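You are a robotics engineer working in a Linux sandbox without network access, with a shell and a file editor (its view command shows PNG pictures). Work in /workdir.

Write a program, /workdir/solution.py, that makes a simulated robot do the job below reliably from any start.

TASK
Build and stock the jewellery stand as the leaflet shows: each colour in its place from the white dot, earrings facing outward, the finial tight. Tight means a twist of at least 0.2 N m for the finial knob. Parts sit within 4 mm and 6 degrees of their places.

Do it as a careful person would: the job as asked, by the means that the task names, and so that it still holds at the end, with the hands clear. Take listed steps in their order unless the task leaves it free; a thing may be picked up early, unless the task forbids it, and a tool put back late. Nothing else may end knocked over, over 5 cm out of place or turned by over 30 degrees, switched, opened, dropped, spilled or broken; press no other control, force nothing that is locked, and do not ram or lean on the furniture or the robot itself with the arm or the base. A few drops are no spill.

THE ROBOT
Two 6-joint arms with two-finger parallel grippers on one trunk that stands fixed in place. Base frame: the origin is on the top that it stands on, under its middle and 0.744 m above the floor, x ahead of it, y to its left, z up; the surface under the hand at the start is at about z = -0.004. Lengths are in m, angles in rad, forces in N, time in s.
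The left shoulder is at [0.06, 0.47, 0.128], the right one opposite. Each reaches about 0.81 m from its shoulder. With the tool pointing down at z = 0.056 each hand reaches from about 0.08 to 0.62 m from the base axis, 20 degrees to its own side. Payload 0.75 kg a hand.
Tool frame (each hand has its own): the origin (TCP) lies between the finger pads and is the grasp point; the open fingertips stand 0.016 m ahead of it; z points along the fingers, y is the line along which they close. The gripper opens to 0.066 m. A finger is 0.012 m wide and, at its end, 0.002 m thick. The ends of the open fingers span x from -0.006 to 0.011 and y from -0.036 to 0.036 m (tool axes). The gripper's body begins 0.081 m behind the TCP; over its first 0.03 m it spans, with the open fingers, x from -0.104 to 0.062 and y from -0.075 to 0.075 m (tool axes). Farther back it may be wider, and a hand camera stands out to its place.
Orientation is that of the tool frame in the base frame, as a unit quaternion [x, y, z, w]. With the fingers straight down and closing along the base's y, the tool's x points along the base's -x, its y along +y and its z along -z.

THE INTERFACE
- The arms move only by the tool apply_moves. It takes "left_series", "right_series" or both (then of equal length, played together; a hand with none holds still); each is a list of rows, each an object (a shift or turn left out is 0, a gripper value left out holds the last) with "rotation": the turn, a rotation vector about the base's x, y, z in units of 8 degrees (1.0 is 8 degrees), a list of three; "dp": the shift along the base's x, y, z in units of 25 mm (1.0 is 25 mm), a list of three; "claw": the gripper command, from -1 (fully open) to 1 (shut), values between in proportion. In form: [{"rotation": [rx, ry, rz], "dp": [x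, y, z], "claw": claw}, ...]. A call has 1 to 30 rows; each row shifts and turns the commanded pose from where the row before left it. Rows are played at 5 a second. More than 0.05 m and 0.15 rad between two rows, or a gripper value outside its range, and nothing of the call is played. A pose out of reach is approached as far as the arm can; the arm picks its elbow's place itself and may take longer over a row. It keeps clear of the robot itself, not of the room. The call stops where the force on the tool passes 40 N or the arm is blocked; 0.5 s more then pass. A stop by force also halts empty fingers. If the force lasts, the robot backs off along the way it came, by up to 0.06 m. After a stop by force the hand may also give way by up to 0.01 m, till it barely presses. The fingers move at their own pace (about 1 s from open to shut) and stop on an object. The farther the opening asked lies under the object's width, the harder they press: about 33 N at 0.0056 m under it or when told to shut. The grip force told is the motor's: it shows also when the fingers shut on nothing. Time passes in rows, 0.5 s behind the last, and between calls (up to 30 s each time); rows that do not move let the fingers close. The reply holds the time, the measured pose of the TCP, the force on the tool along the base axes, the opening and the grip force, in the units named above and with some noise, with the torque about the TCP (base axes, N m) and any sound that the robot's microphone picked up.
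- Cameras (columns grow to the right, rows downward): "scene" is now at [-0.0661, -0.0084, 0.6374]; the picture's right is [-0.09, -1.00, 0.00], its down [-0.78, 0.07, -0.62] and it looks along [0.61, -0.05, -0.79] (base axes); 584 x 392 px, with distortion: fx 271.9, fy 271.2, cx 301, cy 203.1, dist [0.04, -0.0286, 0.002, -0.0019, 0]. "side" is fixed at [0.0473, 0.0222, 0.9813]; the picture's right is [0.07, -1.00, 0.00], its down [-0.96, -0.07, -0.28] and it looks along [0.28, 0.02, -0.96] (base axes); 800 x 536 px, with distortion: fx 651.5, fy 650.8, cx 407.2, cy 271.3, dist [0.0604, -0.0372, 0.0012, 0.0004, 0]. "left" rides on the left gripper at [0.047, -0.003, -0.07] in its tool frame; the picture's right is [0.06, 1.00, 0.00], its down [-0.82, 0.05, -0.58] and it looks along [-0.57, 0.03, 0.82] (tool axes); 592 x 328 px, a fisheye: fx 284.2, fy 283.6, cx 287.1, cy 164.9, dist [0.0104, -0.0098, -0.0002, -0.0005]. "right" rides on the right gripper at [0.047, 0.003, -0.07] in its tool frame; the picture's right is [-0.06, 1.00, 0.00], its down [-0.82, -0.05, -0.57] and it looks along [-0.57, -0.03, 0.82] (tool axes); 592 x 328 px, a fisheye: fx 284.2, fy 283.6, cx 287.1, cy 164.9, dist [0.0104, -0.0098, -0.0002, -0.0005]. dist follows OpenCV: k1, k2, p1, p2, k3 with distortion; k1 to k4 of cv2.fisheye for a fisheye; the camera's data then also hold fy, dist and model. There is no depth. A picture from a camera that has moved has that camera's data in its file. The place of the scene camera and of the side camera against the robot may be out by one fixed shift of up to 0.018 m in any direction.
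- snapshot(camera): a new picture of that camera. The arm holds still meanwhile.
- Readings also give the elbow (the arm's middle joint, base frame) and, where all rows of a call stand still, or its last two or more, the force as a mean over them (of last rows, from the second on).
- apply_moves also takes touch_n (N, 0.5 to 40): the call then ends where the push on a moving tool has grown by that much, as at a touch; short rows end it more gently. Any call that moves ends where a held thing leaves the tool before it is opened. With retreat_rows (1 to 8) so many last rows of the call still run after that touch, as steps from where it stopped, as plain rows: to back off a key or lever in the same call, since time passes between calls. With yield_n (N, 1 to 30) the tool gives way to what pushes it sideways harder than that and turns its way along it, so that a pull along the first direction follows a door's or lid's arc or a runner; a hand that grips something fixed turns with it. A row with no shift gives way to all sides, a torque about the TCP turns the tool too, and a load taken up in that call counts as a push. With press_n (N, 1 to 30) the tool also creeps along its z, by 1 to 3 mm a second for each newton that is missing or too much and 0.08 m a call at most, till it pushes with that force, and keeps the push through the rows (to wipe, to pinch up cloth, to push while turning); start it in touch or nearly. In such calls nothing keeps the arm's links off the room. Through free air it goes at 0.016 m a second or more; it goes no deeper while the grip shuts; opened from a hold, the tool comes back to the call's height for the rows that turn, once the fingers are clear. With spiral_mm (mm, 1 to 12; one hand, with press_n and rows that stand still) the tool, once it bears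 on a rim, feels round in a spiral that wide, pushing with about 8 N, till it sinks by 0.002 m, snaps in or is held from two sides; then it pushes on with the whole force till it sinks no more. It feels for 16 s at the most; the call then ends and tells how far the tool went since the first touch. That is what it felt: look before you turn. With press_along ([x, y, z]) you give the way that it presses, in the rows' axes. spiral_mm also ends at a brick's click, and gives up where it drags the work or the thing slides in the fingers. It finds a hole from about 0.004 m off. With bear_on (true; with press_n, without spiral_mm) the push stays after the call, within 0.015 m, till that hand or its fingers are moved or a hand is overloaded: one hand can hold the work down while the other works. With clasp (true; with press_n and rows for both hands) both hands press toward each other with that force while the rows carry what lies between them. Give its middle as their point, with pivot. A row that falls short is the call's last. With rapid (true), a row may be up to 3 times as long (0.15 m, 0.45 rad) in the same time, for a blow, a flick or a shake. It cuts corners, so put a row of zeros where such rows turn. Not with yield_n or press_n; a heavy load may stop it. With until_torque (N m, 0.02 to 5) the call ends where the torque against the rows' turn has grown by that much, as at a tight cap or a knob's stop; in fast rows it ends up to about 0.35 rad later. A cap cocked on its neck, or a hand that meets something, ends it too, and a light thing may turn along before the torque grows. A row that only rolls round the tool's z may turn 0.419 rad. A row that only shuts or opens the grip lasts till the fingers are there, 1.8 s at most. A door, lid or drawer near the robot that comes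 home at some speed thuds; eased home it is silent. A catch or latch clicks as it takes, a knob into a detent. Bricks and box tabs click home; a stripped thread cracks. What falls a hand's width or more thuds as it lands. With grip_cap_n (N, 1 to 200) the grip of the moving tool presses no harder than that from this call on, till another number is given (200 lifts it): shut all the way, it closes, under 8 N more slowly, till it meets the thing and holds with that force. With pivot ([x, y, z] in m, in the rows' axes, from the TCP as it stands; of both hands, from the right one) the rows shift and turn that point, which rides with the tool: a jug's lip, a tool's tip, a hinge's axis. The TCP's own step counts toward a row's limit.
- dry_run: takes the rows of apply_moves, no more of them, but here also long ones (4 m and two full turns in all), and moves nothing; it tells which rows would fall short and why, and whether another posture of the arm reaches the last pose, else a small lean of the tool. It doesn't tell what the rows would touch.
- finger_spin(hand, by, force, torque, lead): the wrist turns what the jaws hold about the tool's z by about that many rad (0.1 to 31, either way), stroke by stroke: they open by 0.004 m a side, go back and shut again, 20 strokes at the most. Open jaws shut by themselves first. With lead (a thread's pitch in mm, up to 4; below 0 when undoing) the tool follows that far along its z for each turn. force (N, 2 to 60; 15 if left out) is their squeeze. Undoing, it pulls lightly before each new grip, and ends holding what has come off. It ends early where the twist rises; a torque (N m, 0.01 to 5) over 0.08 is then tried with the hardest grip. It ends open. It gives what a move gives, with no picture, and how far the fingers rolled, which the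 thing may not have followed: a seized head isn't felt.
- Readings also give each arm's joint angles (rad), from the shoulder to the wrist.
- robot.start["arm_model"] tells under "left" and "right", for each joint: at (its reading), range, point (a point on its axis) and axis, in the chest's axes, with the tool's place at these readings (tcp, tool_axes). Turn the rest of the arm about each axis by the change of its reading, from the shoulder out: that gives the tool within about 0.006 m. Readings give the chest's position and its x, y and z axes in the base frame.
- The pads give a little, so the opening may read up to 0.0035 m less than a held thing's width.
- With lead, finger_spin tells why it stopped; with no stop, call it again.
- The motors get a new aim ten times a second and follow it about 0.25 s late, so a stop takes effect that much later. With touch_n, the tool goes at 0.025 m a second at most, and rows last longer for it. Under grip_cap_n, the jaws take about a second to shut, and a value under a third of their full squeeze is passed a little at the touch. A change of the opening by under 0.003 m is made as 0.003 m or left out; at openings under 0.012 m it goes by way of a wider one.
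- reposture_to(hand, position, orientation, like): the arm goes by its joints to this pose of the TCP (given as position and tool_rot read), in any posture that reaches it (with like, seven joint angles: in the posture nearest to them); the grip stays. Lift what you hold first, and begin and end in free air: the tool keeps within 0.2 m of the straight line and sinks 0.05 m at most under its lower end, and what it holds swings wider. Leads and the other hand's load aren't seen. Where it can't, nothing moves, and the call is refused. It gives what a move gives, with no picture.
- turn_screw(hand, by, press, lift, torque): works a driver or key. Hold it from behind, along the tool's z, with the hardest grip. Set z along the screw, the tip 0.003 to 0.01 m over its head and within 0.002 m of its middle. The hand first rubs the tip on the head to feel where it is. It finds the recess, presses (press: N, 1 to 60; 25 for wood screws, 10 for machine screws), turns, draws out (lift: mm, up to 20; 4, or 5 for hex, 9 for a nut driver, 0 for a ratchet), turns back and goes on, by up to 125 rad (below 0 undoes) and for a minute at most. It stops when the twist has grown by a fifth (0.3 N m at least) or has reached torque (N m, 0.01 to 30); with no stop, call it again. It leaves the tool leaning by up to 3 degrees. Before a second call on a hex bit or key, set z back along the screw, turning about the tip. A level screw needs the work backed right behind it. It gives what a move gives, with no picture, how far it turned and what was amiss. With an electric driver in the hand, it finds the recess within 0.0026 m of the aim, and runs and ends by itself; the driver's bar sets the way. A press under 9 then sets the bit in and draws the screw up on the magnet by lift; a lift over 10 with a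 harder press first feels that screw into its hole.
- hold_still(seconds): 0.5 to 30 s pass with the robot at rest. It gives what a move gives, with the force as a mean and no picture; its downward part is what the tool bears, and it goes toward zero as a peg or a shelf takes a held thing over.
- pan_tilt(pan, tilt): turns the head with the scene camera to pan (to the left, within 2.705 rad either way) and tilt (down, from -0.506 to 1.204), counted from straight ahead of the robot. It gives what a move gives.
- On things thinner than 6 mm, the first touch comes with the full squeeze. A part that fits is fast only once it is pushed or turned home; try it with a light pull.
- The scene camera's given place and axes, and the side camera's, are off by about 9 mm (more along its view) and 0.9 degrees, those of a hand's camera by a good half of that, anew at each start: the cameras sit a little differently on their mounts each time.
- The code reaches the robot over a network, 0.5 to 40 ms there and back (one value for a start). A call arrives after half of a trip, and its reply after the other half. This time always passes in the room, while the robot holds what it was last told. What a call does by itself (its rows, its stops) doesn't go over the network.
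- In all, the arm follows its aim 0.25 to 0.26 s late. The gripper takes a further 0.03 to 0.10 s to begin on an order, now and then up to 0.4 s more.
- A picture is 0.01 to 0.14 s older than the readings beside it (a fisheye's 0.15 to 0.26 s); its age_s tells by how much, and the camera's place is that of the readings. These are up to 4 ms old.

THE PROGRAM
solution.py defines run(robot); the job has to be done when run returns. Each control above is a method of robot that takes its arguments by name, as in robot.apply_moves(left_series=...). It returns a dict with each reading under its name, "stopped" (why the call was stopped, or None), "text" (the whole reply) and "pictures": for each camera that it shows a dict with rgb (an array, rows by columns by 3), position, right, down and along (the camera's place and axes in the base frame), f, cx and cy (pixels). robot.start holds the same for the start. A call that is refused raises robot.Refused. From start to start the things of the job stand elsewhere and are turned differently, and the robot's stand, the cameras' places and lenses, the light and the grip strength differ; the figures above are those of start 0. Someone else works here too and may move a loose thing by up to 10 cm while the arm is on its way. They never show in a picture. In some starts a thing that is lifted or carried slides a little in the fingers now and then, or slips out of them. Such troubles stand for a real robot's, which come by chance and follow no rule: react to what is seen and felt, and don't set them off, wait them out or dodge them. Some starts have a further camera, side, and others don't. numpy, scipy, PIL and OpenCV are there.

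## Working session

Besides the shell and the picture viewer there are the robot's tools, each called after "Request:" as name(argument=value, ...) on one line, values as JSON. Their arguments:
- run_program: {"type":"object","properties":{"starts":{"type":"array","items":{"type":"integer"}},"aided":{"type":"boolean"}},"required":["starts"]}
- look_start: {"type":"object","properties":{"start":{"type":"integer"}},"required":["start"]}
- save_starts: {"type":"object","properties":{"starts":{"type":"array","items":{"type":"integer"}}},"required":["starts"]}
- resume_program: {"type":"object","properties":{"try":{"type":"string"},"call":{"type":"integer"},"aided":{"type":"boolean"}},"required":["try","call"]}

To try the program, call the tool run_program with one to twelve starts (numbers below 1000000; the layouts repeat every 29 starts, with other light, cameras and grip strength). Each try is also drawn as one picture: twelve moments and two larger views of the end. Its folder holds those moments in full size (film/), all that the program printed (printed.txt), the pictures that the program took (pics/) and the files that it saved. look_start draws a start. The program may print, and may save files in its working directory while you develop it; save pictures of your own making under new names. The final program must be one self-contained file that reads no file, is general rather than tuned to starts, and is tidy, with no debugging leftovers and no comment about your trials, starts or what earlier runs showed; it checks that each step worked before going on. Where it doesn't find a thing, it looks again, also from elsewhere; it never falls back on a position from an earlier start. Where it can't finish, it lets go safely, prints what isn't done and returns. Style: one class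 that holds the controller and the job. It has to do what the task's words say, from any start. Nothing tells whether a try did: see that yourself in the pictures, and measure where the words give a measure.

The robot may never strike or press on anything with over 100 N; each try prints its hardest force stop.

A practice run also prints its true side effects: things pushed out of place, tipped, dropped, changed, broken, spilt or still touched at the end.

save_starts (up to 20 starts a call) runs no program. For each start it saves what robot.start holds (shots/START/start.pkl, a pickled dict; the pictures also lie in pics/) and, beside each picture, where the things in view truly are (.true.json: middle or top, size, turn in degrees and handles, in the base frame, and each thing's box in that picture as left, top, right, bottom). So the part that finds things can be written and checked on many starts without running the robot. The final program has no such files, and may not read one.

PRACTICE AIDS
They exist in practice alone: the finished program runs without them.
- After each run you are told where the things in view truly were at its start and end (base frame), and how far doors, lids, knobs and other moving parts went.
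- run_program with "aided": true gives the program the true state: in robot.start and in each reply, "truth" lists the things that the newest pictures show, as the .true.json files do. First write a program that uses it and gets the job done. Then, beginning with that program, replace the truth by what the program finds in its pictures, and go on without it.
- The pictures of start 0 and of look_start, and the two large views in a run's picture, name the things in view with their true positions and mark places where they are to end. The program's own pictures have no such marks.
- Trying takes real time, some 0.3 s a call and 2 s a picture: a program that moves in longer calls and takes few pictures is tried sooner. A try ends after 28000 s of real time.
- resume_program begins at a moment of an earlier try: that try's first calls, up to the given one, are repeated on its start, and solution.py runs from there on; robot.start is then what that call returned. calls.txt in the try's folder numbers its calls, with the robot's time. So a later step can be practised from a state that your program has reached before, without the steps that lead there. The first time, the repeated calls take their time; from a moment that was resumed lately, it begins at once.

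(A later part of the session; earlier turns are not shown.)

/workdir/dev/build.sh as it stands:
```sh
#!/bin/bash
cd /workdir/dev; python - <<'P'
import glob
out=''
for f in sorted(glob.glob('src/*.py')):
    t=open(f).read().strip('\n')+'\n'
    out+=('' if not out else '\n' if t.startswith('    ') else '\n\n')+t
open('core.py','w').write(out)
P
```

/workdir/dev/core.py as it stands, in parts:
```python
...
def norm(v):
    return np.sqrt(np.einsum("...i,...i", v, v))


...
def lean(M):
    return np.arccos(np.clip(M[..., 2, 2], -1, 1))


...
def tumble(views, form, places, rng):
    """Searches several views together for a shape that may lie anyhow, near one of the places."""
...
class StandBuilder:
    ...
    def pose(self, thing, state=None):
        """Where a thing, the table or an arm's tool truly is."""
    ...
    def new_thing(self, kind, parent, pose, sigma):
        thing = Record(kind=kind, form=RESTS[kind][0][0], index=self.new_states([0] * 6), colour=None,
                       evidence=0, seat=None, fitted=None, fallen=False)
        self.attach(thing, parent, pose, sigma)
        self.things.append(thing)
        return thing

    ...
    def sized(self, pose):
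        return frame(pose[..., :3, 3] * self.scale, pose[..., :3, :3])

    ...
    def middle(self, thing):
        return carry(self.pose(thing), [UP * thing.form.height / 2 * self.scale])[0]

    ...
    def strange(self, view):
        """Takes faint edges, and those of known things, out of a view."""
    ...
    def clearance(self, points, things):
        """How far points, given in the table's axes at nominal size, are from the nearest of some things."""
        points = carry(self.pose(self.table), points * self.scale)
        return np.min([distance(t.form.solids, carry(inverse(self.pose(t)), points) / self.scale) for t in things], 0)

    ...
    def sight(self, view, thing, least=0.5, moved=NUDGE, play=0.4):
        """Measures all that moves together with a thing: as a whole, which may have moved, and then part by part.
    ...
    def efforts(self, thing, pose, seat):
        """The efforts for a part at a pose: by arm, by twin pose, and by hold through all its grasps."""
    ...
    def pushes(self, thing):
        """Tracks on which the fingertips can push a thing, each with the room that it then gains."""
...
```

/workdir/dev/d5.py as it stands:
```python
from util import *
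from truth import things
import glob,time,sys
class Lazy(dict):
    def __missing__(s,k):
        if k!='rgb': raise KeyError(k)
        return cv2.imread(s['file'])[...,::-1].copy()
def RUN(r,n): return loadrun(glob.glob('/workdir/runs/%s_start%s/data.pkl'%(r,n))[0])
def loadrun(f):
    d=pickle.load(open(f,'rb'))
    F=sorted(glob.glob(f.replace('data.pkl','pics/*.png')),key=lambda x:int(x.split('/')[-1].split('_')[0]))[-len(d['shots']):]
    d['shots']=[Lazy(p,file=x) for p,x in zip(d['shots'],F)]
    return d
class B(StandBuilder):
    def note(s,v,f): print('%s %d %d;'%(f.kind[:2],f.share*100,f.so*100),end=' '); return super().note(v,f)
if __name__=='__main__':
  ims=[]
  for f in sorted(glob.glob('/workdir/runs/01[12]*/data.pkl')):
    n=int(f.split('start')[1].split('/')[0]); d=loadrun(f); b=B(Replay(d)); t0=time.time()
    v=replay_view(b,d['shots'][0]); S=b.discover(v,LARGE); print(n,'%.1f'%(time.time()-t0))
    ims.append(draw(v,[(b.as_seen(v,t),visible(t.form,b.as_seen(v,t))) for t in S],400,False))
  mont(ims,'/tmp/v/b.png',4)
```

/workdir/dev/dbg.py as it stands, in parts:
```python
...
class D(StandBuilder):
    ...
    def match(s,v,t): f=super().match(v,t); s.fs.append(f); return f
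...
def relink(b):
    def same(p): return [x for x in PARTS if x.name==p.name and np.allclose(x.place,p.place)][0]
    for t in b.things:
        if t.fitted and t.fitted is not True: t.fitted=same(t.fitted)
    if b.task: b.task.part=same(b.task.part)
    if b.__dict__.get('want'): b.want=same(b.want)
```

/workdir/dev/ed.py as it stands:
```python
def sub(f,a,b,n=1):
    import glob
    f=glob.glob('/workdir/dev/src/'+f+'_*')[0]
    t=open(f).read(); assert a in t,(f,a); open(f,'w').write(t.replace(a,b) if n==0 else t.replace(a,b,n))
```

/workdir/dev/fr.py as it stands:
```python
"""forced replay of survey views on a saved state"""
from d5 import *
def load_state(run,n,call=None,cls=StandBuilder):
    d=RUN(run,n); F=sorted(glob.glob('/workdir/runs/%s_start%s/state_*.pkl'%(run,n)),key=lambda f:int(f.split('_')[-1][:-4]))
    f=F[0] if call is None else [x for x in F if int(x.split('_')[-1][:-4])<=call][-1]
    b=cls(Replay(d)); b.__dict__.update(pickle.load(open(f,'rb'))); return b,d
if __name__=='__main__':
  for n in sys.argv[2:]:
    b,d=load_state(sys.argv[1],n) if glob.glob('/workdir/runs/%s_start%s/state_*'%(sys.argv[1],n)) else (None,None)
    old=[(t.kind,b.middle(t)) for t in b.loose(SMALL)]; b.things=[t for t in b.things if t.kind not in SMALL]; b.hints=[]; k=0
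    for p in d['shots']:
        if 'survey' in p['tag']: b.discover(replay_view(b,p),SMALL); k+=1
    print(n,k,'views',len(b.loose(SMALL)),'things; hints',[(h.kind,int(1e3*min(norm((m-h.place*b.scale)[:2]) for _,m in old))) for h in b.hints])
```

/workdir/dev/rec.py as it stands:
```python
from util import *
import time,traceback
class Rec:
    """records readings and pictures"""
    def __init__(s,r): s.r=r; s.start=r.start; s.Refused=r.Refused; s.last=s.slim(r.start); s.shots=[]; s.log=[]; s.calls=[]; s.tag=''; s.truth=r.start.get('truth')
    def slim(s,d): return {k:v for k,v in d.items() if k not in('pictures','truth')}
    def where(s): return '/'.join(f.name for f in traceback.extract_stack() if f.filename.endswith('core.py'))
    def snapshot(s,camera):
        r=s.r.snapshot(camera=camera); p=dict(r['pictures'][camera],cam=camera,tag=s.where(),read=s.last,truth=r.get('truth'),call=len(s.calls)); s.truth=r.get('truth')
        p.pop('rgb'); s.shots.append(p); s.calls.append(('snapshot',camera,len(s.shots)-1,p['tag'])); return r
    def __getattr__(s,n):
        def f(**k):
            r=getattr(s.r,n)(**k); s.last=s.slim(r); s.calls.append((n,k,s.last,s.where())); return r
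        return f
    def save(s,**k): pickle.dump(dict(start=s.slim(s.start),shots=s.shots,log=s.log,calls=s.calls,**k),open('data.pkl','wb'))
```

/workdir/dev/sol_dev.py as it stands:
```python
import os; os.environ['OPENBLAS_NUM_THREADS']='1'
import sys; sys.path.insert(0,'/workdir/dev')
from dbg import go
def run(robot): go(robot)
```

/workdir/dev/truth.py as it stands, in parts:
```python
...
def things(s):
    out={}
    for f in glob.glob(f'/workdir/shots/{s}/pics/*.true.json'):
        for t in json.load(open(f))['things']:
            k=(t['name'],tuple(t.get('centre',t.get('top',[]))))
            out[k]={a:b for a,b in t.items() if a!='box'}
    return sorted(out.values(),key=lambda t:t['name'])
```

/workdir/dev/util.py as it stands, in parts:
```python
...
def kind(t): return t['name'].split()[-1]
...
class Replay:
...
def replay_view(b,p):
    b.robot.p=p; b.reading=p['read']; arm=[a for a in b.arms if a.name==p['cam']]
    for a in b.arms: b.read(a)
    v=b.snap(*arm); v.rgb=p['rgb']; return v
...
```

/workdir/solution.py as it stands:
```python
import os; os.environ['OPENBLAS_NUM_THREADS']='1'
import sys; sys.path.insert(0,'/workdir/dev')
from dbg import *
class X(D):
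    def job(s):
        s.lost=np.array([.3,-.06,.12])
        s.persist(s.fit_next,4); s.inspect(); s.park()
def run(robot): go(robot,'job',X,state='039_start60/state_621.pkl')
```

View /tmp/v/b.png

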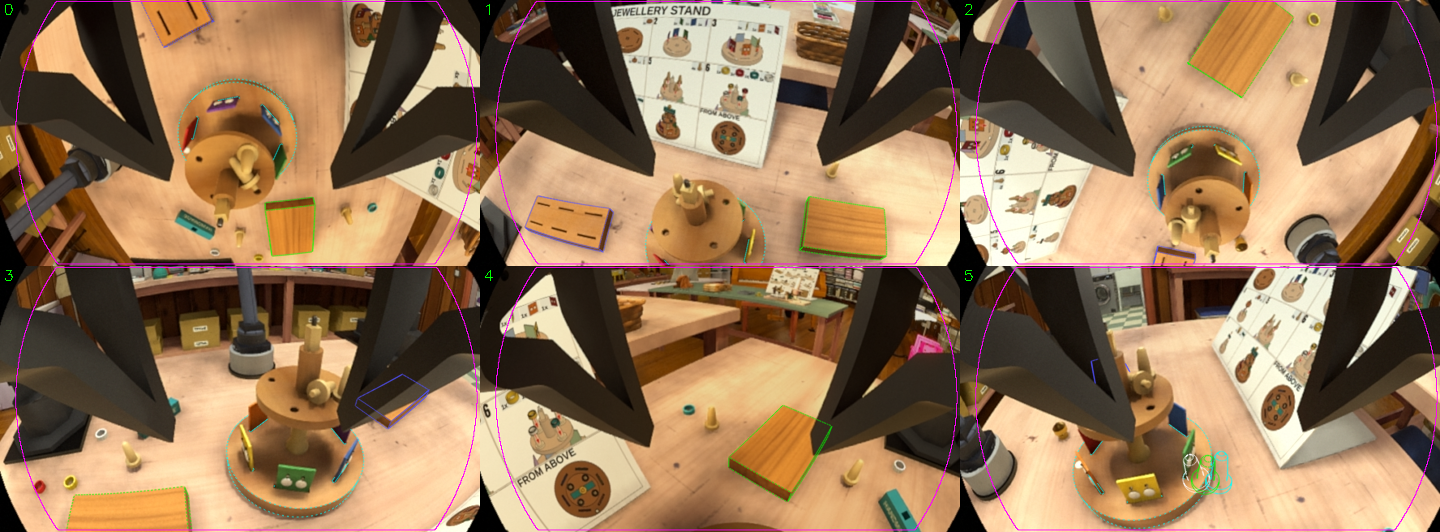

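```bash
cd /workdir/dev; cat > s3.py <<'P'
from fr import *
from dbg import relink
b,_=load_state('039',60,621); relink(b); d=RUN('040',60); b.robot=Replay(d)
V=[]
for k in (0,1,2,3,5):
    v=replay_view(b,d['shots'][k]); b.sight(v,b.the('base')); V.append(b.strange(v))
point=np.array([.3,-.06,.12]); near=norm((b.cells-point/b.scale)[:,:2])
places=(b.cells[near<.09,None]+np.outer(np.arange(.01,.17,.01),UP)).reshape(-1,3)
places=places[(places[:,2]>.11)&(b.clearance(places-UP*.02,b.things)<.003)]
print(len(places),b.scale,[t['centre'] for t in d['shots'][0]['truth'] if kind(t)=='cone'])
for S in ((0,1,2),(0,3,4),(1,3,4)):
    W=[V[k] for k in S]; pose=tumble(W,SHAPES['cone'],places,b.rng)
    t=b.new_thing('cone',b.table,b.pose(b.table)@b.sized(pose),[.7]*3+[1.5]*3)
    print(b.middle(t).round(3),lean(pose)/DEG,[round(b.match(v,t).share,2) for v in V],b.efforts(t,b.pose(t),None).min(),len(list(b.pushes(t)))); b.things.pop()
P
python s3.py
```

```text
258 0.951892923140436 [[0.449, -0.246, 0.016], [0.305, -0.004, 0.122], [0.221, -0.255, 0.016], [0.295, -0.025, 0.117]]
[0.3  0.04 0.12] 39.44596195472303 [np.float64(0.44), np.float64(0.24), np.float64(0.27), 0, np.float64(0.2)] 1.199142488086486 28
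[ 0.24 -0.06  0.18] 29.918525794422948 [np.float64(0.34), np.float64(0.19), np.float64(0.15), np.float64(0.43), 0] 1.4279318888277035 30
[ 0.26 -0.05  0.17] 22.085181566771368 [np.float64(0.22), np.float64(0.32), np.float64(0.18), np.float64(0.45), 0] 2.0291995741972872 30
```

```bash
cd /workdir/dev; python - <<'P'
from ed import sub
sub('6','np.arange(max(point[2] - 0.03, 0.01), 0.17, 0.01)','np.arange(np.clip(point[2] - 0.01, 0.01, 0.12), 0.17, 0.01)')
P
./build.sh; cp sol_dev.py ../solution.py; python -m pyflakes core.py 2>&1 | head; (timeout 570 python p1.py 0 1 2 3 4 5 6 7 8 9 10 11 12 13 14 > /tmp/p1c.txt & timeout 570 python p1.py 15 16 17 18 19 20 21 22 23 24 25 26 27 28 > /tmp/p1d.txt; wait); diff <(cat /tmp/p1a.txt /tmp/p1b.txt | sed 's/ [0-9]*s$//') <(cat /tmp/p1c.txt /tmp/p1d.txt| sed 's/ [0-9]*s$//')
```

```text
python3.13: No module named pyflakes
17c17
< 16 caL0R0 poR4 coR5
---
> 16 caL0R0 coR5
```

```bash
cd /workdir; ls dev; cat solution.py; wc dev/core.py
```

```text
__pycache__
ba.py
bm0.py
bm1.py
bm2.py
build.sh
c1.py
c2.py
c3.py
collect.py
core.py
d1.py
d2.py
d3.py
d4.py
d5.py
d6.py
dbg.py
drop.py
e1.py
e2.py
e3.py
e4.py
e5.py
ed.py
f1.py
f2.py
f3.py
f4.py
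f5.py
fr.py
g1.py
g2.py
g3.py
g4.py
g5.py
g6.py
g7.py
geo.py
j1.py
k0.py
l1.py
l2.py
lc.sh
lg.sh
lib0.py
m1.py
m2.py
m3.py
mont.py
n1.py
n2.py
n3.py
n4.py
n5.py
n6.py
n7.py
ov.py
ov2.py
ov3.py
p1.py
p2.py
p3.py
p4.py
p5.py
q1.py
raw.py
rec.py
rp.py
s1.py
s2.py
s3.py
sh.py
sm.py
sol_dev.py
sol_lowdrop.py
sol_mix.py
src
src_ctx3
src_ctx4
src_ctx5
src_ctx6
src_ctx7
src_ctx8
src_ctx9
t.py
tq.py
tq2.py
tq3.py
tr.py
tr2.py
truth.py
up.py
util.py
vis0.py
import os; os.environ['OPENBLAS_NUM_THREADS']='1'
import sys; sys.path.insert(0,'/workdir/dev')
from dbg import go
def run(robot): go(robot)
  1952  13180 102802 dev/core.py
```

```bash
cd /workdir; sed -n 1,520p dev/core.py
```

```text
"""Builds and stocks the jewellery stand.

The parts are found and measured by fitting the edges of their shapes to camera pictures.
One Kalman filter holds their poses together with the errors of the arms and cameras.
Each part is looked at before it is taken, in the fingers, and again once it is let go.
"""
from contextlib import contextmanager, suppress
from itertools import islice
from types import SimpleNamespace as Record

import cv2
import numpy as np
from scipy.optimize import linear_sum_assignment
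from scipy.spatial.distance import cdist
from scipy.spatial.transform import Rotation

MM, DEG = 1e-3, np.pi / 180
UP = np.array([0.0, 0.0, 1.0])


# Poses are 4 x 4 matrices; these helpers take single ones or stacks of them.

def norm(v):
    return np.sqrt(np.einsum("...i,...i", v, v))


def unit(v):
    return v / (norm(v)[..., None] + 1e-12)


def frame(p=(0, 0, 0), R=np.eye(3)):
    p = np.asarray(p, float)
    M = np.zeros(np.broadcast_shapes(p.shape[:-1], R.shape[:-2]) + (4, 4))
    M[..., :3, :3], M[..., :3, 3], M[..., 3, 3] = R, p, 1
    return M


def turn(axis, angle):
    i, j = (axis + 1) % 3, (axis + 2) % 3
    M = np.zeros(np.shape(angle) + (4, 4)) + np.eye(4)
    M[..., i, i] = M[..., j, j] = np.cos(angle)
    M[..., j, i], M[..., i, j] = np.sin(angle), -np.sin(angle)
    return M


def motion(x):
    """The pose for a shift and a rotation vector, given as six numbers."""
    x = np.array(x, float)
    R = Rotation.from_rotvec(x[..., 3:].reshape(-1, 3)).as_matrix()
    return frame(x[..., :3], R.reshape(x.shape[:-1] + (3, 3)))


def twist(M):
    """The shift and rotation vector of a pose."""
    w = Rotation.from_matrix(M[..., :3, :3].reshape(-1, 3, 3)).as_rotvec()
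    return np.concatenate([M[..., :3, 3], w.reshape(M.shape[:-2] + (3,))], -1)


def inverse(M):
    R = np.swapaxes(M[..., :3, :3], -1, -2)
    return frame(-(R @ M[..., :3, 3:])[..., 0], R)


def carry(M, points):
    """Points (n x 3) moved by a pose, or by each pose of a stack."""
    return points @ np.swapaxes(M[..., :3, :3], -1, -2) + M[..., None, :3, 3]


def heading(v):
    return np.arctan2(v[..., 1], v[..., 0])


def lean(M):
    return np.arccos(np.clip(M[..., 2, 2], -1, 1))


# The arm: waist, shoulder, elbow, forearm roll, wrist pitch and wrist roll.

JOINTS = [0, 1, 3, 4, 5, 6]
UPPER_ARM, CRANK, FOREARM, HAND = 0.30594, 0.1974, 0.3, 0.1998
LOWER = np.array([-1.9, -1.3, 0.5, -2.7, 0.2, -2.95])
UPPER = np.array([1.9, 1.17, 2.95, 2.7, 2.12, 2.95])
WEIGHTS = (0, 0, 8, 8.3, 0, 3.2)
GIVE = np.array([0, 3.4, 1.7, 12, 8, 0]) * 1e-3
FRICTION_LAG = np.array([2.5, 15.5, 7.5, 2, 3.5, 3]) * 1e-3
WIDEST = 0.066
PAD = np.array([4, 0, 10.5]) * MM
HEAD = np.array([-0.1, 0, 0.6])
PARKED = np.array([-0.1, -0.55, 1.7, 0, 1.8, 0])
SHOWING = np.array([1.15, -0.15, 1.35, 0, 1.9, 0])
OFFERING = np.array([1.15, -0.35, 1.95, 0, 0.35, 0])

# Balls (x, y, z, radius in mm) that cover a shut finger and the rest of the hand.
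FINGER_BALLS = np.array([[1, 1.2, 13.5, 2], [7.5, 1.2, 13.5, 2], [-1, 3, 6, 3], [8, 3, 6, 3], [-3, 5.5, -3, 5],
                         [8, 6, -3, 5], [-6, 9, -15, 7], [9, 9, -15, 7], [-10, 13, -30, 10], [9, 13, -30, 10],
                         [-16, 16, -50, 14], [13, 16, -50, 14], [-18, 16, -70, 15], [10, 16, -70, 15]]) * MM
HAND_BALLS = np.array([[0, -55, -103, 27], [0, -20, -103, 27], [0, 20, -103, 27], [0, 55, -103, 27],
                       [50, 0, -79, 14], [40, 0, -100, 15], [-80, 0, -103, 30], [-45, 0, -125, 22],
                       [0, 0, -140, 40], [0, 0, -195, 55]]) * MM


def links(shoulder, q):
    """The frames of the six links for joint angles q; the last one is the tool's."""
    q = np.moveaxis(np.asarray(q, float), -1, 0)
    waist = shoulder @ turn(2, q[0])
    upper = waist @ turn(1, q[1] + CRANK)
    fore = upper @ frame(UP * UPPER_ARM) @ turn(1, q[2] - CRANK)
    wrist = fore @ frame(UP * FOREARM) @ turn(2, q[3])
    hand = wrist @ turn(1, q[4])
    return [waist, upper, fore, wrist, hand, hand @ frame(UP * HAND) @ turn(2, q[5])]


def joints(M):
    """Joint angles for tool poses in the shoulder's axes, elbow up. A pose out of reach gives angles out of range."""
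    wrist = M[..., :3, 3] - HAND * M[..., :3, 2]
    d, waist = norm(wrist), heading(wrist)
    slope = np.arccos(wrist[..., 2] / d)
    spare = UPPER_ARM ** 2 - FOREARM ** 2
    upper = slope - np.arccos(np.clip((d * d + spare) / (2 * UPPER_ARM * d), -1, 1)) - CRANK
    fore = slope + np.arccos(np.clip((d * d - spare) / (2 * FOREARM * d), -1, 1))
    R = turn(1, -fore) @ turn(2, -waist) @ M
    roll = np.arctan2(R[..., 2, 1], -R[..., 2, 0])
    return np.stack([waist, upper, fore - upper, heading(R[..., :3, 2]), lean(R), roll], -1)


def slack(q):
    """How far the joints are from the nearest limit."""
    return np.minimum(q - LOWER, UPPER - q).min(-1)


def droop(q):
    """How far the joints give way under the arm's weight."""
    frames = links(np.eye(4), q[..., None, :] + np.eye(7, 6, -1) * 1e-4)
    energy = sum(weight * M[..., 2, 3] for weight, M in zip(WEIGHTS, frames))
    return GIVE * (energy[..., :1] - energy[..., 1:]) / 1e-4


def approaches(tilts, ways=range(0, 360, 15)):
    """Tool orientations: fingers down, turned several ways, and tilted about the closing line (degrees)."""
    return turn(2, np.array(ways) * DEG)[:, None] @ turn(1, np.pi + np.array(tilts) * DEG)


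def swung(tool, centre, angles):
    """A tool pose turned clockwise about the upright through a point."""
    return frame(centre) @ turn(2, -np.asarray(angles)) @ frame(-centre) @ tool


def raised(tool, height):
    """A tool pose drawn back as nearly upward as the fingers' faces allow."""
    return frame(unit(UP - tool[..., :3, 1] * tool[..., 2:3, 1]) * height) @ tool


# Shapes, in mm at nominal size, standing on z = 0. A solid is a box (1, half x, half y, z0, z1) or a
# frustum (0, r0, r1, z0, z1). An edge sample is (point, tangent, polarity, length); polarity 1 marks
# the rim of a darker patch and -1 that of a lighter one.

def line(a, b, step, polarity=0):
    a, b = np.array(a, float), np.array(b, float)
    n = int(np.ceil(norm(b - a) / step))
    t = (np.arange(n)[:, None] + 0.75) / (n + 0.5)
    return np.c_[a + (b - a) * t, np.tile(np.r_[unit(b - a), polarity, norm(b - a) / n], (n, 1))]


def circle(r, z, step, polarity=0):
    n = max(10, int(2 * np.pi * r / step))
    a, one = (np.arange(n) + 0.5) * 2 * np.pi / n, np.ones(n)
    return np.c_[r * np.cos(a), r * np.sin(a), z * one, -np.sin(a), np.cos(a), 0 * one,
                 polarity * one, 2 * np.pi * r / n * one]


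def oblong(x, y, z, step, polarity=0):
    corners = [(-x, -y, z), (x, -y, z), (x, y, z), (-x, y, z)]
    return np.vstack([line(corners[k - 1], corners[k], step, polarity) for k in range(4)])


def placed(M, edges):
    return np.c_[carry(M, edges[:, :3]), edges[:, 3:6] @ M[:3, :3].T, edges[:, 6:]]


def around(edges, radius, angles):
    """Copies of edges, set out at a radius in several directions."""
    return np.vstack([placed(turn(2, angle * DEG) @ frame((radius, 0, 0)), edges) for angle in angles])


def shape(step, folds, turned=(), boxes=(), marks=(), crease=0.3):
    """A shape that looks the same in so many turns about its z; 24 stands for a round one."""
    solids, edges, flanks = [(1, *box) for box in boxes], list(marks), [np.zeros((0, 8))]
    for x, y, z0, z1 in boxes:
        edges += [oblong(x, y, z, step) for z in (z0, z1)]
        edges += [line((a, b, z0), (a, b, z1), step) for a in (-x, x) for b in (-y, y)]
    for profile in turned:
        slopes = np.r_[0, heading(np.diff(profile, axis=0)), np.pi]
        edges += [circle(r, z, step) for (r, z), bend in zip(profile, np.diff(slopes)) if bend > 0.5]
        for (r0, z0), (r1, z1) in zip(profile, profile[1:]):
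            if z1 > z0:
                solids.append((0, r0, r1, z0, z1))
                flanks.append(line((r0, 0, z0), (r1, 0, z1), step))
    solids, metres = np.array(solids) * [1, MM, MM, MM, MM], [MM, MM, MM, 1, 1, 1, 1, MM]
    reach = np.where(solids[:, 0], norm(solids[:, 1:3]), solids[:, 1:3].max(1))
    return Record(solids=solids, edges=np.vstack(edges) * metres, flanks=np.vstack(flanks) * metres,
                  folds=folds, crease=crease, height=solids[:, 4].max(), radius=reach.max())


RACK_BOX, RACK_GRID = (105, 42.3, 0, 19), [(x, y) for x in (-72.4, 0, 72.4) for y in (-24, 24)]
SHAPES = {
    "base": shape(6, 6, [[(98.6, 1.8), (98.8, 25.5)]],
                  marks=[around(oblong(2, 20.9, 24.5, 4, 1), 71.9, range(0, 360, 60)), oblong(9.35, 9.35, 24.5, 3.3, 1)]),
    "post": shape(3, 4, [[(16, 18), (16, 21.5), (11, 30.5), (11, 91), (16, 99.5), (16, 103)], [(3, 191), (3, 200.7)]],
                  [(9, 9, 0, 18), (6.1, 6.1, 103, 191)]),
    "tier": shape(4, 4, [[(58.5, 1.8), (58.5, 12.1), (13, 12.1), (13, 62)]],
                  marks=[oblong(6.3, 6.3, 62, 2.7, 1), around(circle(4.2, 12.1, 3, 1), 43.9, range(45, 360, 90))]),
    "cone": shape(2, 24, [[(3.8, 0), (3.8, 10), (12.45, 10), (12.45, 16), (7.6, 16), (7.6, 25), (5.6, 46.5), (3.1, 50)]]),
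    "ring": shape(2, 24, [[(11.65, 0), (11.65, 10)]], marks=[circle(8.9, 10, 2)], crease=1.5),
    "sign": shape(3, 2, boxes=[(46, 11, 0, 26)], marks=[oblong(6.3, 6.3, 26, 2.3, 1)]),
    "card": shape(2, 1, boxes=[(20, 1.5, 0, 60)],
                  marks=[line((x, -1.5, z), (x, 1.5, z), 2) for x in (-20, 20) for z in (0, 60)] * 2),
    "finial": shape(2, 24, [[(9.8, 0), (9.8, 9.6), (8.5, 12), (13.4, 14.7), (13.4, 23.6), (4, 31.2)]]),
    "rack": shape(5, 2, boxes=[RACK_BOX], marks=[line((x - 20, y, 65), (x + 20, y, 65), 5) for x, y in RACK_GRID]),
    "block": shape(5, 2, boxes=[(82, 50, 0, 23.6)]),
    "trunk": shape(50, 24, [[(62, 0), (62, 20), (50, 20), (50, 70)]]),
    "neck": shape(50, 24, [[(28, 0), (28, 380)]]),
    "pedestal": shape(50, 4, [[(70, 0), (70, 160)]], [(105, 105, 0, 50)]),
}
RING_RIM, RING_HOLE = (circle(r, 10, 3)[:, :3] * MM for r in (10.2, 8.9))
DOT = around(circle(3, 26.5, 2), 88.9, [270])[:, :3] * MM
RACK_SLOTS = frame(np.array([(x, y, 5) for x, y in RACK_GRID]) * MM)
CARD_HEAD = line((-14, 0, 53), (14, 0, 53), 3)[:, :3] * MM
EARRINGS = np.array([(x + aside, -2.5, z) for z in range(28, 37) for x in (-8.3, 8.3) for aside in (-8.3, 0, 8.3)]) * MM
HOOKS = np.array([(x + aside, -2.5, z) for z in range(42, 49) for x in (-9, -8, 8, 9) for aside in (-4, 0, 4)]) * MM


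def leaflet(size):
    grid = [line((x, -1, 8), (x, -1, 256 * size), 15) for x in (-65 * size, 65 * size)]
    grid += [line((-192 * size, -1, z * size), (192 * size, -1, z * size), 15) for z in (89, 173, 256)]
    board = shape(15, 1, boxes=[(199 * size, 1, 0, 290 * size)], marks=grid, crease=0.8)
    return board, turn(2, -90 * DEG) @ turn(0, -27 * DEG), 60 * DEG


def grounded(form, M):
    """The pose in which a shape, turned like M, touches the ground with its middle over the origin."""
    M = frame(R=M[:3, :3]) @ frame(-UP * form.height / 2)
    return frame(-UP * carry(M, form.edges[:, :3])[:, 2].min()) @ M


def tipped(kind, axis, angle, period):
    return SHAPES[kind], grounded(SHAPES[kind], turn(axis, angle * DEG)), period * DEG


# The ways in which each kind may rest on the table: its shape, its pose, and the range of turns to search.
RESTS = {kind: [(form, frame(), 2 * np.pi / form.folds)] for kind, form in SHAPES.items()}
RESTS["leaflet"] = [leaflet(1.055 ** k) for k in range(5)]
RESTS["block"] += [tipped("block", axis, 90, 180) for axis in (0, 1)]
RESTS["cone"] += [tipped("cone", 1, 102.5, 360)]
RESTS["post"] += [tipped("post", 1, 90, 360)]


def flips(form):
    """A shape's own pose, and that pose turned by half a turn about the z, x and y through its middle."""
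    middle = frame(UP * form.height / 2)
    return middle @ np.array([frame()] + [turn(axis, np.pi) for axis in (2, 0, 1)]) @ inverse(middle)


def extent(form, rest):
    """How far a resting shape reaches out over the table."""
    return norm(carry(rest, form.edges[:, :3])[:, :2]).max()


def outline(form, eye):
    """The edge samples of a shape, with the flanks of its round solids as seen from eye."""
    r, _, z, dr, _, dz, polarity, length = np.tile(form.flanks, (2, 1)).T
    graze = (r + dr / dz * (eye[2] - z)) / (norm(eye[:2]) + 1e-9)
    a = heading(eye) + np.repeat([-1, 1], len(form.flanks)) * np.arccos(np.clip(graze, -1, 1))
    c, s = np.cos(a), np.sin(a)
    return np.vstack([form.edges, np.c_[r * c, r * s, z, dr * c, dr * s, dz, polarity, length * (abs(graze) < 0.97)]])


def corners(solid):
    is_box, a, b, z0, z1 = solid
    if is_box:
        return np.array([(x, y, z) for x in (-a, a) for y in (-b, b) for z in (z0, z1)])
    return np.vstack([circle(a, z0, a / 2), circle(b, z1, b / 2)])[:, :3]


def blocked(solids, p, d, skin=0.1 * MM):
    """Which of the segments from p to p + d pass through one of the solids."""
    is_box, a, b, z0, z1 = solids.T[..., None]
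    d = np.where(abs(d) < 1e-9, 1e-9, d)

    def between(k, low, high, t0, t1):
        u, v = (low + skin - p[:, k]) / d[:, k], (high - skin - p[:, k]) / d[:, k]
        return np.maximum(t0, np.minimum(u, v)), np.minimum(t1, np.maximum(u, v))

    t0, t1 = between(2, z0, z1, 0, 1)
    enter, leave = between(1, -b, b, *between(0, -a, a, t0, t1))
    speed, taper = norm(d[:, :2]), (b - a) / (z1 - z0)
    nearest = -(p[:, :2] * d[:, :2]).sum(1) / speed ** 2
    miss, growth = norm(p[:, :2] + d[:, :2] * nearest[:, None]), taper * d[:, 2]
    t = np.clip(nearest + growth * miss / speed / np.sqrt(np.maximum(speed ** 2 - growth ** 2, 1e-18)), t0, t1)
    inside = np.hypot(miss, speed * (t - nearest)) < a + taper * (p[:, 2] - z0) + growth * t - skin
    return np.where(is_box, enter < leave, (t0 < t1) & inside).any(0)


def distance(solids, points):
    """The distance of each point from the nearest of the solids."""
    x, y, z = np.moveaxis(points, -1, 0)
    r, best = np.hypot(x, y), np.inf
    for is_box, a, b, z0, z1 in solids:
        level = np.clip(z, z0, z1)
        if is_box:
            aside = np.hypot(np.maximum(abs(x) - a, 0), np.maximum(abs(y) - b, 0))
        else:
            aside = np.maximum(r - a - (b - a) * (level - z0) / (z1 - z0), 0)
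        best = np.minimum(best, aside ** 2 + (z - level) ** 2)
    return np.sqrt(best)


# Pictures. A view is a picture with its lens, its gradients and the mask of what it shows freely.

FINGER_EDGE = np.array([[-11.9, 2.85, -15], [-1.2, -0.1, 14.6], [9.2, -0.1, 14.6], [16.5, 19.3, -25]])
FINGER_HULL = np.vstack([FINGER_EDGE, [[-30, 6, -66], [-30, 26, -66], [25, 5, -43], [25, 26, -43], [26, 26, -68]]]) * MM


def project(view, X):
    """Pixels of points given in the camera's axes."""
    k = view.dist
    if view.fisheye:
        r = norm(X[..., :2]) + 1e-12
        t = np.arctan2(r, X[..., 2])
        s = np.minimum(t * t, 1.6)
        flat = X[..., :2] * (t * (1 + s * (k[0] + s * (k[1] + s * (k[2] + s * k[3])))) / r)[..., None]
    else:
        a, b = np.moveaxis(np.clip(X[..., :2] / np.maximum(X[..., 2:], 1e-6), -5, 5), -1, 0)
        s = np.minimum(a * a + b * b, 2.2)
        gain = 1 + s * (k[0] + s * (k[1] + s * k[4])) + 2 * k[2] * b + 2 * k[3] * a
        flat = np.stack([a * gain + k[3] * s, b * gain + k[2] * s], -1)
    return flat * view.focal + view.centre


def sample(image, pixels):
    flat = np.asarray(pixels, np.float32).reshape(-1, 2)
    padded = np.vstack([flat, np.zeros((1024 - len(flat) % 1024, 2), np.float32)])
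    values = cv2.remap(image, padded.reshape(-1, 1024, 2), None, cv2.INTER_LINEAR)
    return values.reshape((-1,) + image.shape[2:])[:len(flat)].reshape(pixels.shape[:-1] + image.shape[2:])


def camera_pose(picture):
    u, _, v = np.linalg.svd(np.stack([picture["right"], picture["down"], picture["along"]], 1))
    return frame(picture["position"], u @ v)


def gradient(colour, *order):
    """A picture's slope. Changes of hue count double, as shadows do not make them."""
    slope, hue = cv2.Scharr(colour, -1, *order) / 32, unit(cv2.GaussianBlur(colour, (0, 0), 1.5) + 8)
    return 2.2 * slope - 1.2 * hue * np.einsum("ijk,ijk->ij", slope, hue)[..., None]


def make_view(picture):
    colour = cv2.GaussianBlur(np.asarray(picture["rgb"], np.float32), (0, 0), 0.6)
    colour *= np.clip(160 / (1 + np.percentile(colour[::4, ::4].mean(2), 75)), 1, 2)
    free = np.zeros(colour.shape[:2], np.uint8)
    free[2:-2, 2:-2] = 255
    view = Record(fisheye=picture.get("model") == "fisheye", dist=picture.get("dist", [0] * 5),
                  focal=np.array([picture["f"], picture.get("fy", picture["f"])]),
                  centre=np.array([picture["cx"], picture["cy"]]), colour=colour, free=free,
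                  du=gradient(colour, 1, 0), dv=gradient(colour, 0, 1))
    if view.fisheye:
        rows, columns = np.indices(free.shape)
        free[np.hypot(columns - view.centre[0], rows - view.centre[1]) > view.focal[0]] = 0
    return view


def silhouette(view, bodies):
    """The mask of convex bodies, each given by its corners in the camera's axes."""
    mask, t = np.zeros_like(view.free), np.linspace(0, 0.5, 4)[:, None, None, None]
    for body in bodies:
        points = body * t + body[:, None] * (1 - t)
        points = points[unit(points)[..., 2] > 0.3]
        if len(points):
            cv2.fillConvexPoly(mask, cv2.convexHull(project(view, points).round().astype(np.int32)), 1)
    return mask


def grown(mask, margin):
    return cv2.dilate(mask, np.ones((2 * margin + 1,) * 2)) > 0


def tint(colours):
    """Two numbers for the hue and, with little weight, one for the brightness."""
    return np.log(np.add(colours, 8)) @ np.array([[1, 0, 0.07], [-1, 0.7, 0.07], [0, -0.7, 0.07]])


def standing_out(view, mask):
    """How well, from 0 to 1, a patch differs in colour from what lies round it."""
    free = view.free > 0
    inner, outer = tint(view.colour[free & (mask > 0)]), tint(view.colour[free & grown(mask, 5) & ~grown(mask, 2)])
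    if min(len(inner), len(outer)) < 9:
        return 0
    inner, outer = (norm(pixels - np.median(outer, 0)) for pixels in (inner, outer))
    limit = 0.45 * np.percentile(inner, 70)
    return np.mean(inner > limit) * np.mean(outer < limit) ** 2


def plainness(view, mask):
    """The share of a patch that has its main colour."""
    tints = tint(view.colour[mask > 0])
    return np.mean(norm(tints - np.median(tints, 0)) < 0.08)


def contrast(view, M, triples):
    """How much the middle points of triples on a card's face differ from their neighbours, and how squarely it is seen."""
    pixels, facing = project(view, carry(M, triples)).reshape(-1, 3, 2), unit(M[:3, 3]) @ M[:3, 1]
    seen = facing > 0.25 and sample(view.free, pixels).mean() > 245
    return norm(np.array([0.5, -1, 0.5]) @ np.log(sample(view.colour, pixels) + 8)).mean(), facing * seen


def earrings(view, M):
    """A vote on whether a card is the right way round at M: below 0 where its face is bare, highest where the
    hooks are at the top."""
    plain, weight = contrast(view, M, EARRINGS)
    return weight * (1 + contrast(view, M, HOOKS)[0] if plain > 0.45 else -1)


def grain(view):
    """Edge directions as vectors of twice the angle, of about even length along the crests of edges."""
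    uu, vv, uv = (np.einsum("ijk,ijk->ij", a, b) for a, b in ((view.du,) * 2, (view.dv,) * 2, (view.du, view.dv)))
    power, angle = uu + vv, np.arctan2(2 * uv, uu - vv) / 2
    pixels, across = np.indices(power.shape[::-1]).T, 2 * np.dstack([np.cos(angle), np.sin(angle)])
    crest = (view.free > 0) & (power > np.maximum(sample(power, pixels + across), sample(power, pixels - across)))
    return np.dstack([uu - vv, 2 * uv]) * (crest / (power + 30) * 1.5)[..., None]


def trace(view, M, edges):
    """Pixels, normals and pixel lengths of edge samples for poses M in the camera's axes."""
    pixels = project(view, carry(M, edges[:, :3]))
    run = (project(view, carry(M, edges[:, :3] + 1e-5 * edges[:, 3:6])) - pixels) / 1e-5
    return pixels, unit(run)[..., ::-1] * [-1, 1], norm(run) * edges[:, 7]


def visible(form, M, screens=()):
    """The edges to be seen of a shape at M. Screens are (solids, pose) that may stand in the way.

    Creases have a weight of their own against marks and the outline."""
    eye = inverse(M)[:3, 3]
    edges = outline(form, eye)
    p = edges[:, :3] + abs(edges[:, 6:7]) * UP * 1.2 * MM
    edges[blocked(form.solids, p, unit(p - eye) * 5 * MM) & (edges[:, 6] == 0), 7] *= form.crease
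    edges[blocked(form.solids, p, eye - p), 7] = 0
    for solids, pose in screens:
        A = inverse(pose) @ M
        edges[blocked(solids, carry(A, p), (eye - p) @ A[:3, :3].T), 7] = 0
    return edges[edges[:, 7] > 0]


def nearest_edges(view, pixels, normals, polarity, reach):
    """For each sample, the offset along its normal of the likeliest edge, and that edge's strength."""
    offsets = np.arange(-reach - 1, reach + 1.01, 0.5)
    probes = pixels[:, None] + normals[:, None] * offsets[:, None]
    slope = sample(view.du, probes) * normals[:, None, :1] + sample(view.dv, probes) * normals[:, None, 1:]
    size = norm(slope) * (slope.sum(2) * polarity[:, None] >= 0)
    inner = size[:, 2:-2]
    merit = np.sqrt(inner) * (inner >= size[:, 1:-3]) * (inner > size[:, 3:-1])
    merit *= np.exp(-0.5 * (offsets[2:-2] / reach) ** 2)
    row, k = np.arange(len(size)), merit.argmax(1) + 2
    a, b, c = size[row, k - 2], size[row, k], size[row, k + 2]
    offset = offsets[k] + np.clip(0.5 * (a - c) / np.minimum(a - 2 * b + c, -1e-6), -0.5, 0.5)
    found = (merit.max(1) > 0) & (sample(view.free, probes[row, k]) == 255)
    return offset, found * b * b / (b * b + 25)


def agreement(directions, pixels, normals, length):
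    """How well edge samples, in each of several placings, lie along a picture's edges."""
    wanted = np.c_[normals[:, 0] ** 2 - normals[:, 1] ** 2, 2 * normals.prod(1)] * length[:, None]
    return np.tensordot(sample(directions, pixels), wanted) / length.sum()


def rough_fit(view, edges, M, root, rng):
    """Searches the likely poses M @ motion(root @ u) for the one whose edges lie best; gives u."""
    edges = edges[::1 + len(edges) // 110]
    pixels, normals, length = trace(view, M, edges)
    flow = (project(view, carry(M @ motion(root.T * 1e-3), edges[:, :3])) - pixels) / 1e-3
    across = (flow * normals).sum(2)
    power, axes = np.linalg.eigh(across * length @ across.T / length.sum())
    spread = np.sqrt(np.maximum(power, 1e-9))
    best = np.zeros((1, 6))
    for width, blur in ((np.inf, 2.5), (4, 1.5), (1.5, 0.8)):
        if spread.max() > blur:
            sigma = np.minimum(1.3, width / spread) * (spread > 0.5 * blur)
            count = int(np.clip(np.prod(1 + 3 * sigma * spread / blur), 600, 7000))
            tries = np.resize(best, (count, 6)) + rng.normal(size=(count, 6)) * sigma @ axes.T
            blurred = cv2.GaussianBlur(view.grain, (0, 0), blur)
            scores = agreement(blurred, pixels + np.tensordot(tries, flow, 1), normals, length)
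            best = tries[np.argsort(0.003 * (tries ** 2).sum(1) - scores)[:int(2 * blur ** 2)]]
    return best[0]


def fit(view, form, M, spread, screens, rng):
    """Fits a shape, expected at M with covariance spread, to a view.

    Gives the twist from M, its information, and the share of the expected edges that are there."""
    def shown(pose):
        edges = visible(form, pose, screens)
        return edges[sample(view.free, project(view, carry(pose, edges[:, :3]))) == 255]

    edges, root = shown(M), np.linalg.cholesky(spread)
    if len(edges) < 10:
        return Record(share=0, length=0, surprise=0, twist=np.zeros(6))
    u = rough_fit(view, edges, M, root, rng)
    for k, reach in enumerate((3, 2, 2, 1.5, 1.5)):
        poses = M @ motion((u + np.eye(7, 6, -1) * 1e-3) @ root.T)
        edges = shown(poses[0]) if k in (0, 2) else edges
        if len(edges) < 10:
            return Record(share=0, length=0, surprise=0, twist=np.zeros(6))
        pixels, normals, length = trace(view, poses[0], edges)
        offset, strength = nearest_edges(view, pixels, normals, edges[:, 6], reach)
        A = ((project(view, carry(poses[1:], edges[:, :3])) - pixels) * normals).sum(2) / 1e-3
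        trust, step = strength * length * 4 / np.sqrt(length.sum() + 50), np.zeros(6)
        for width in (1, 0.6, 0.45):
            weight = trust / (1 + ((offset - step @ A) / (width * reach)) ** 2) ** 2
            information = A * weight @ A.T
            step = np.linalg.solve(information + np.eye(6), A @ (weight * offset) - u)
```

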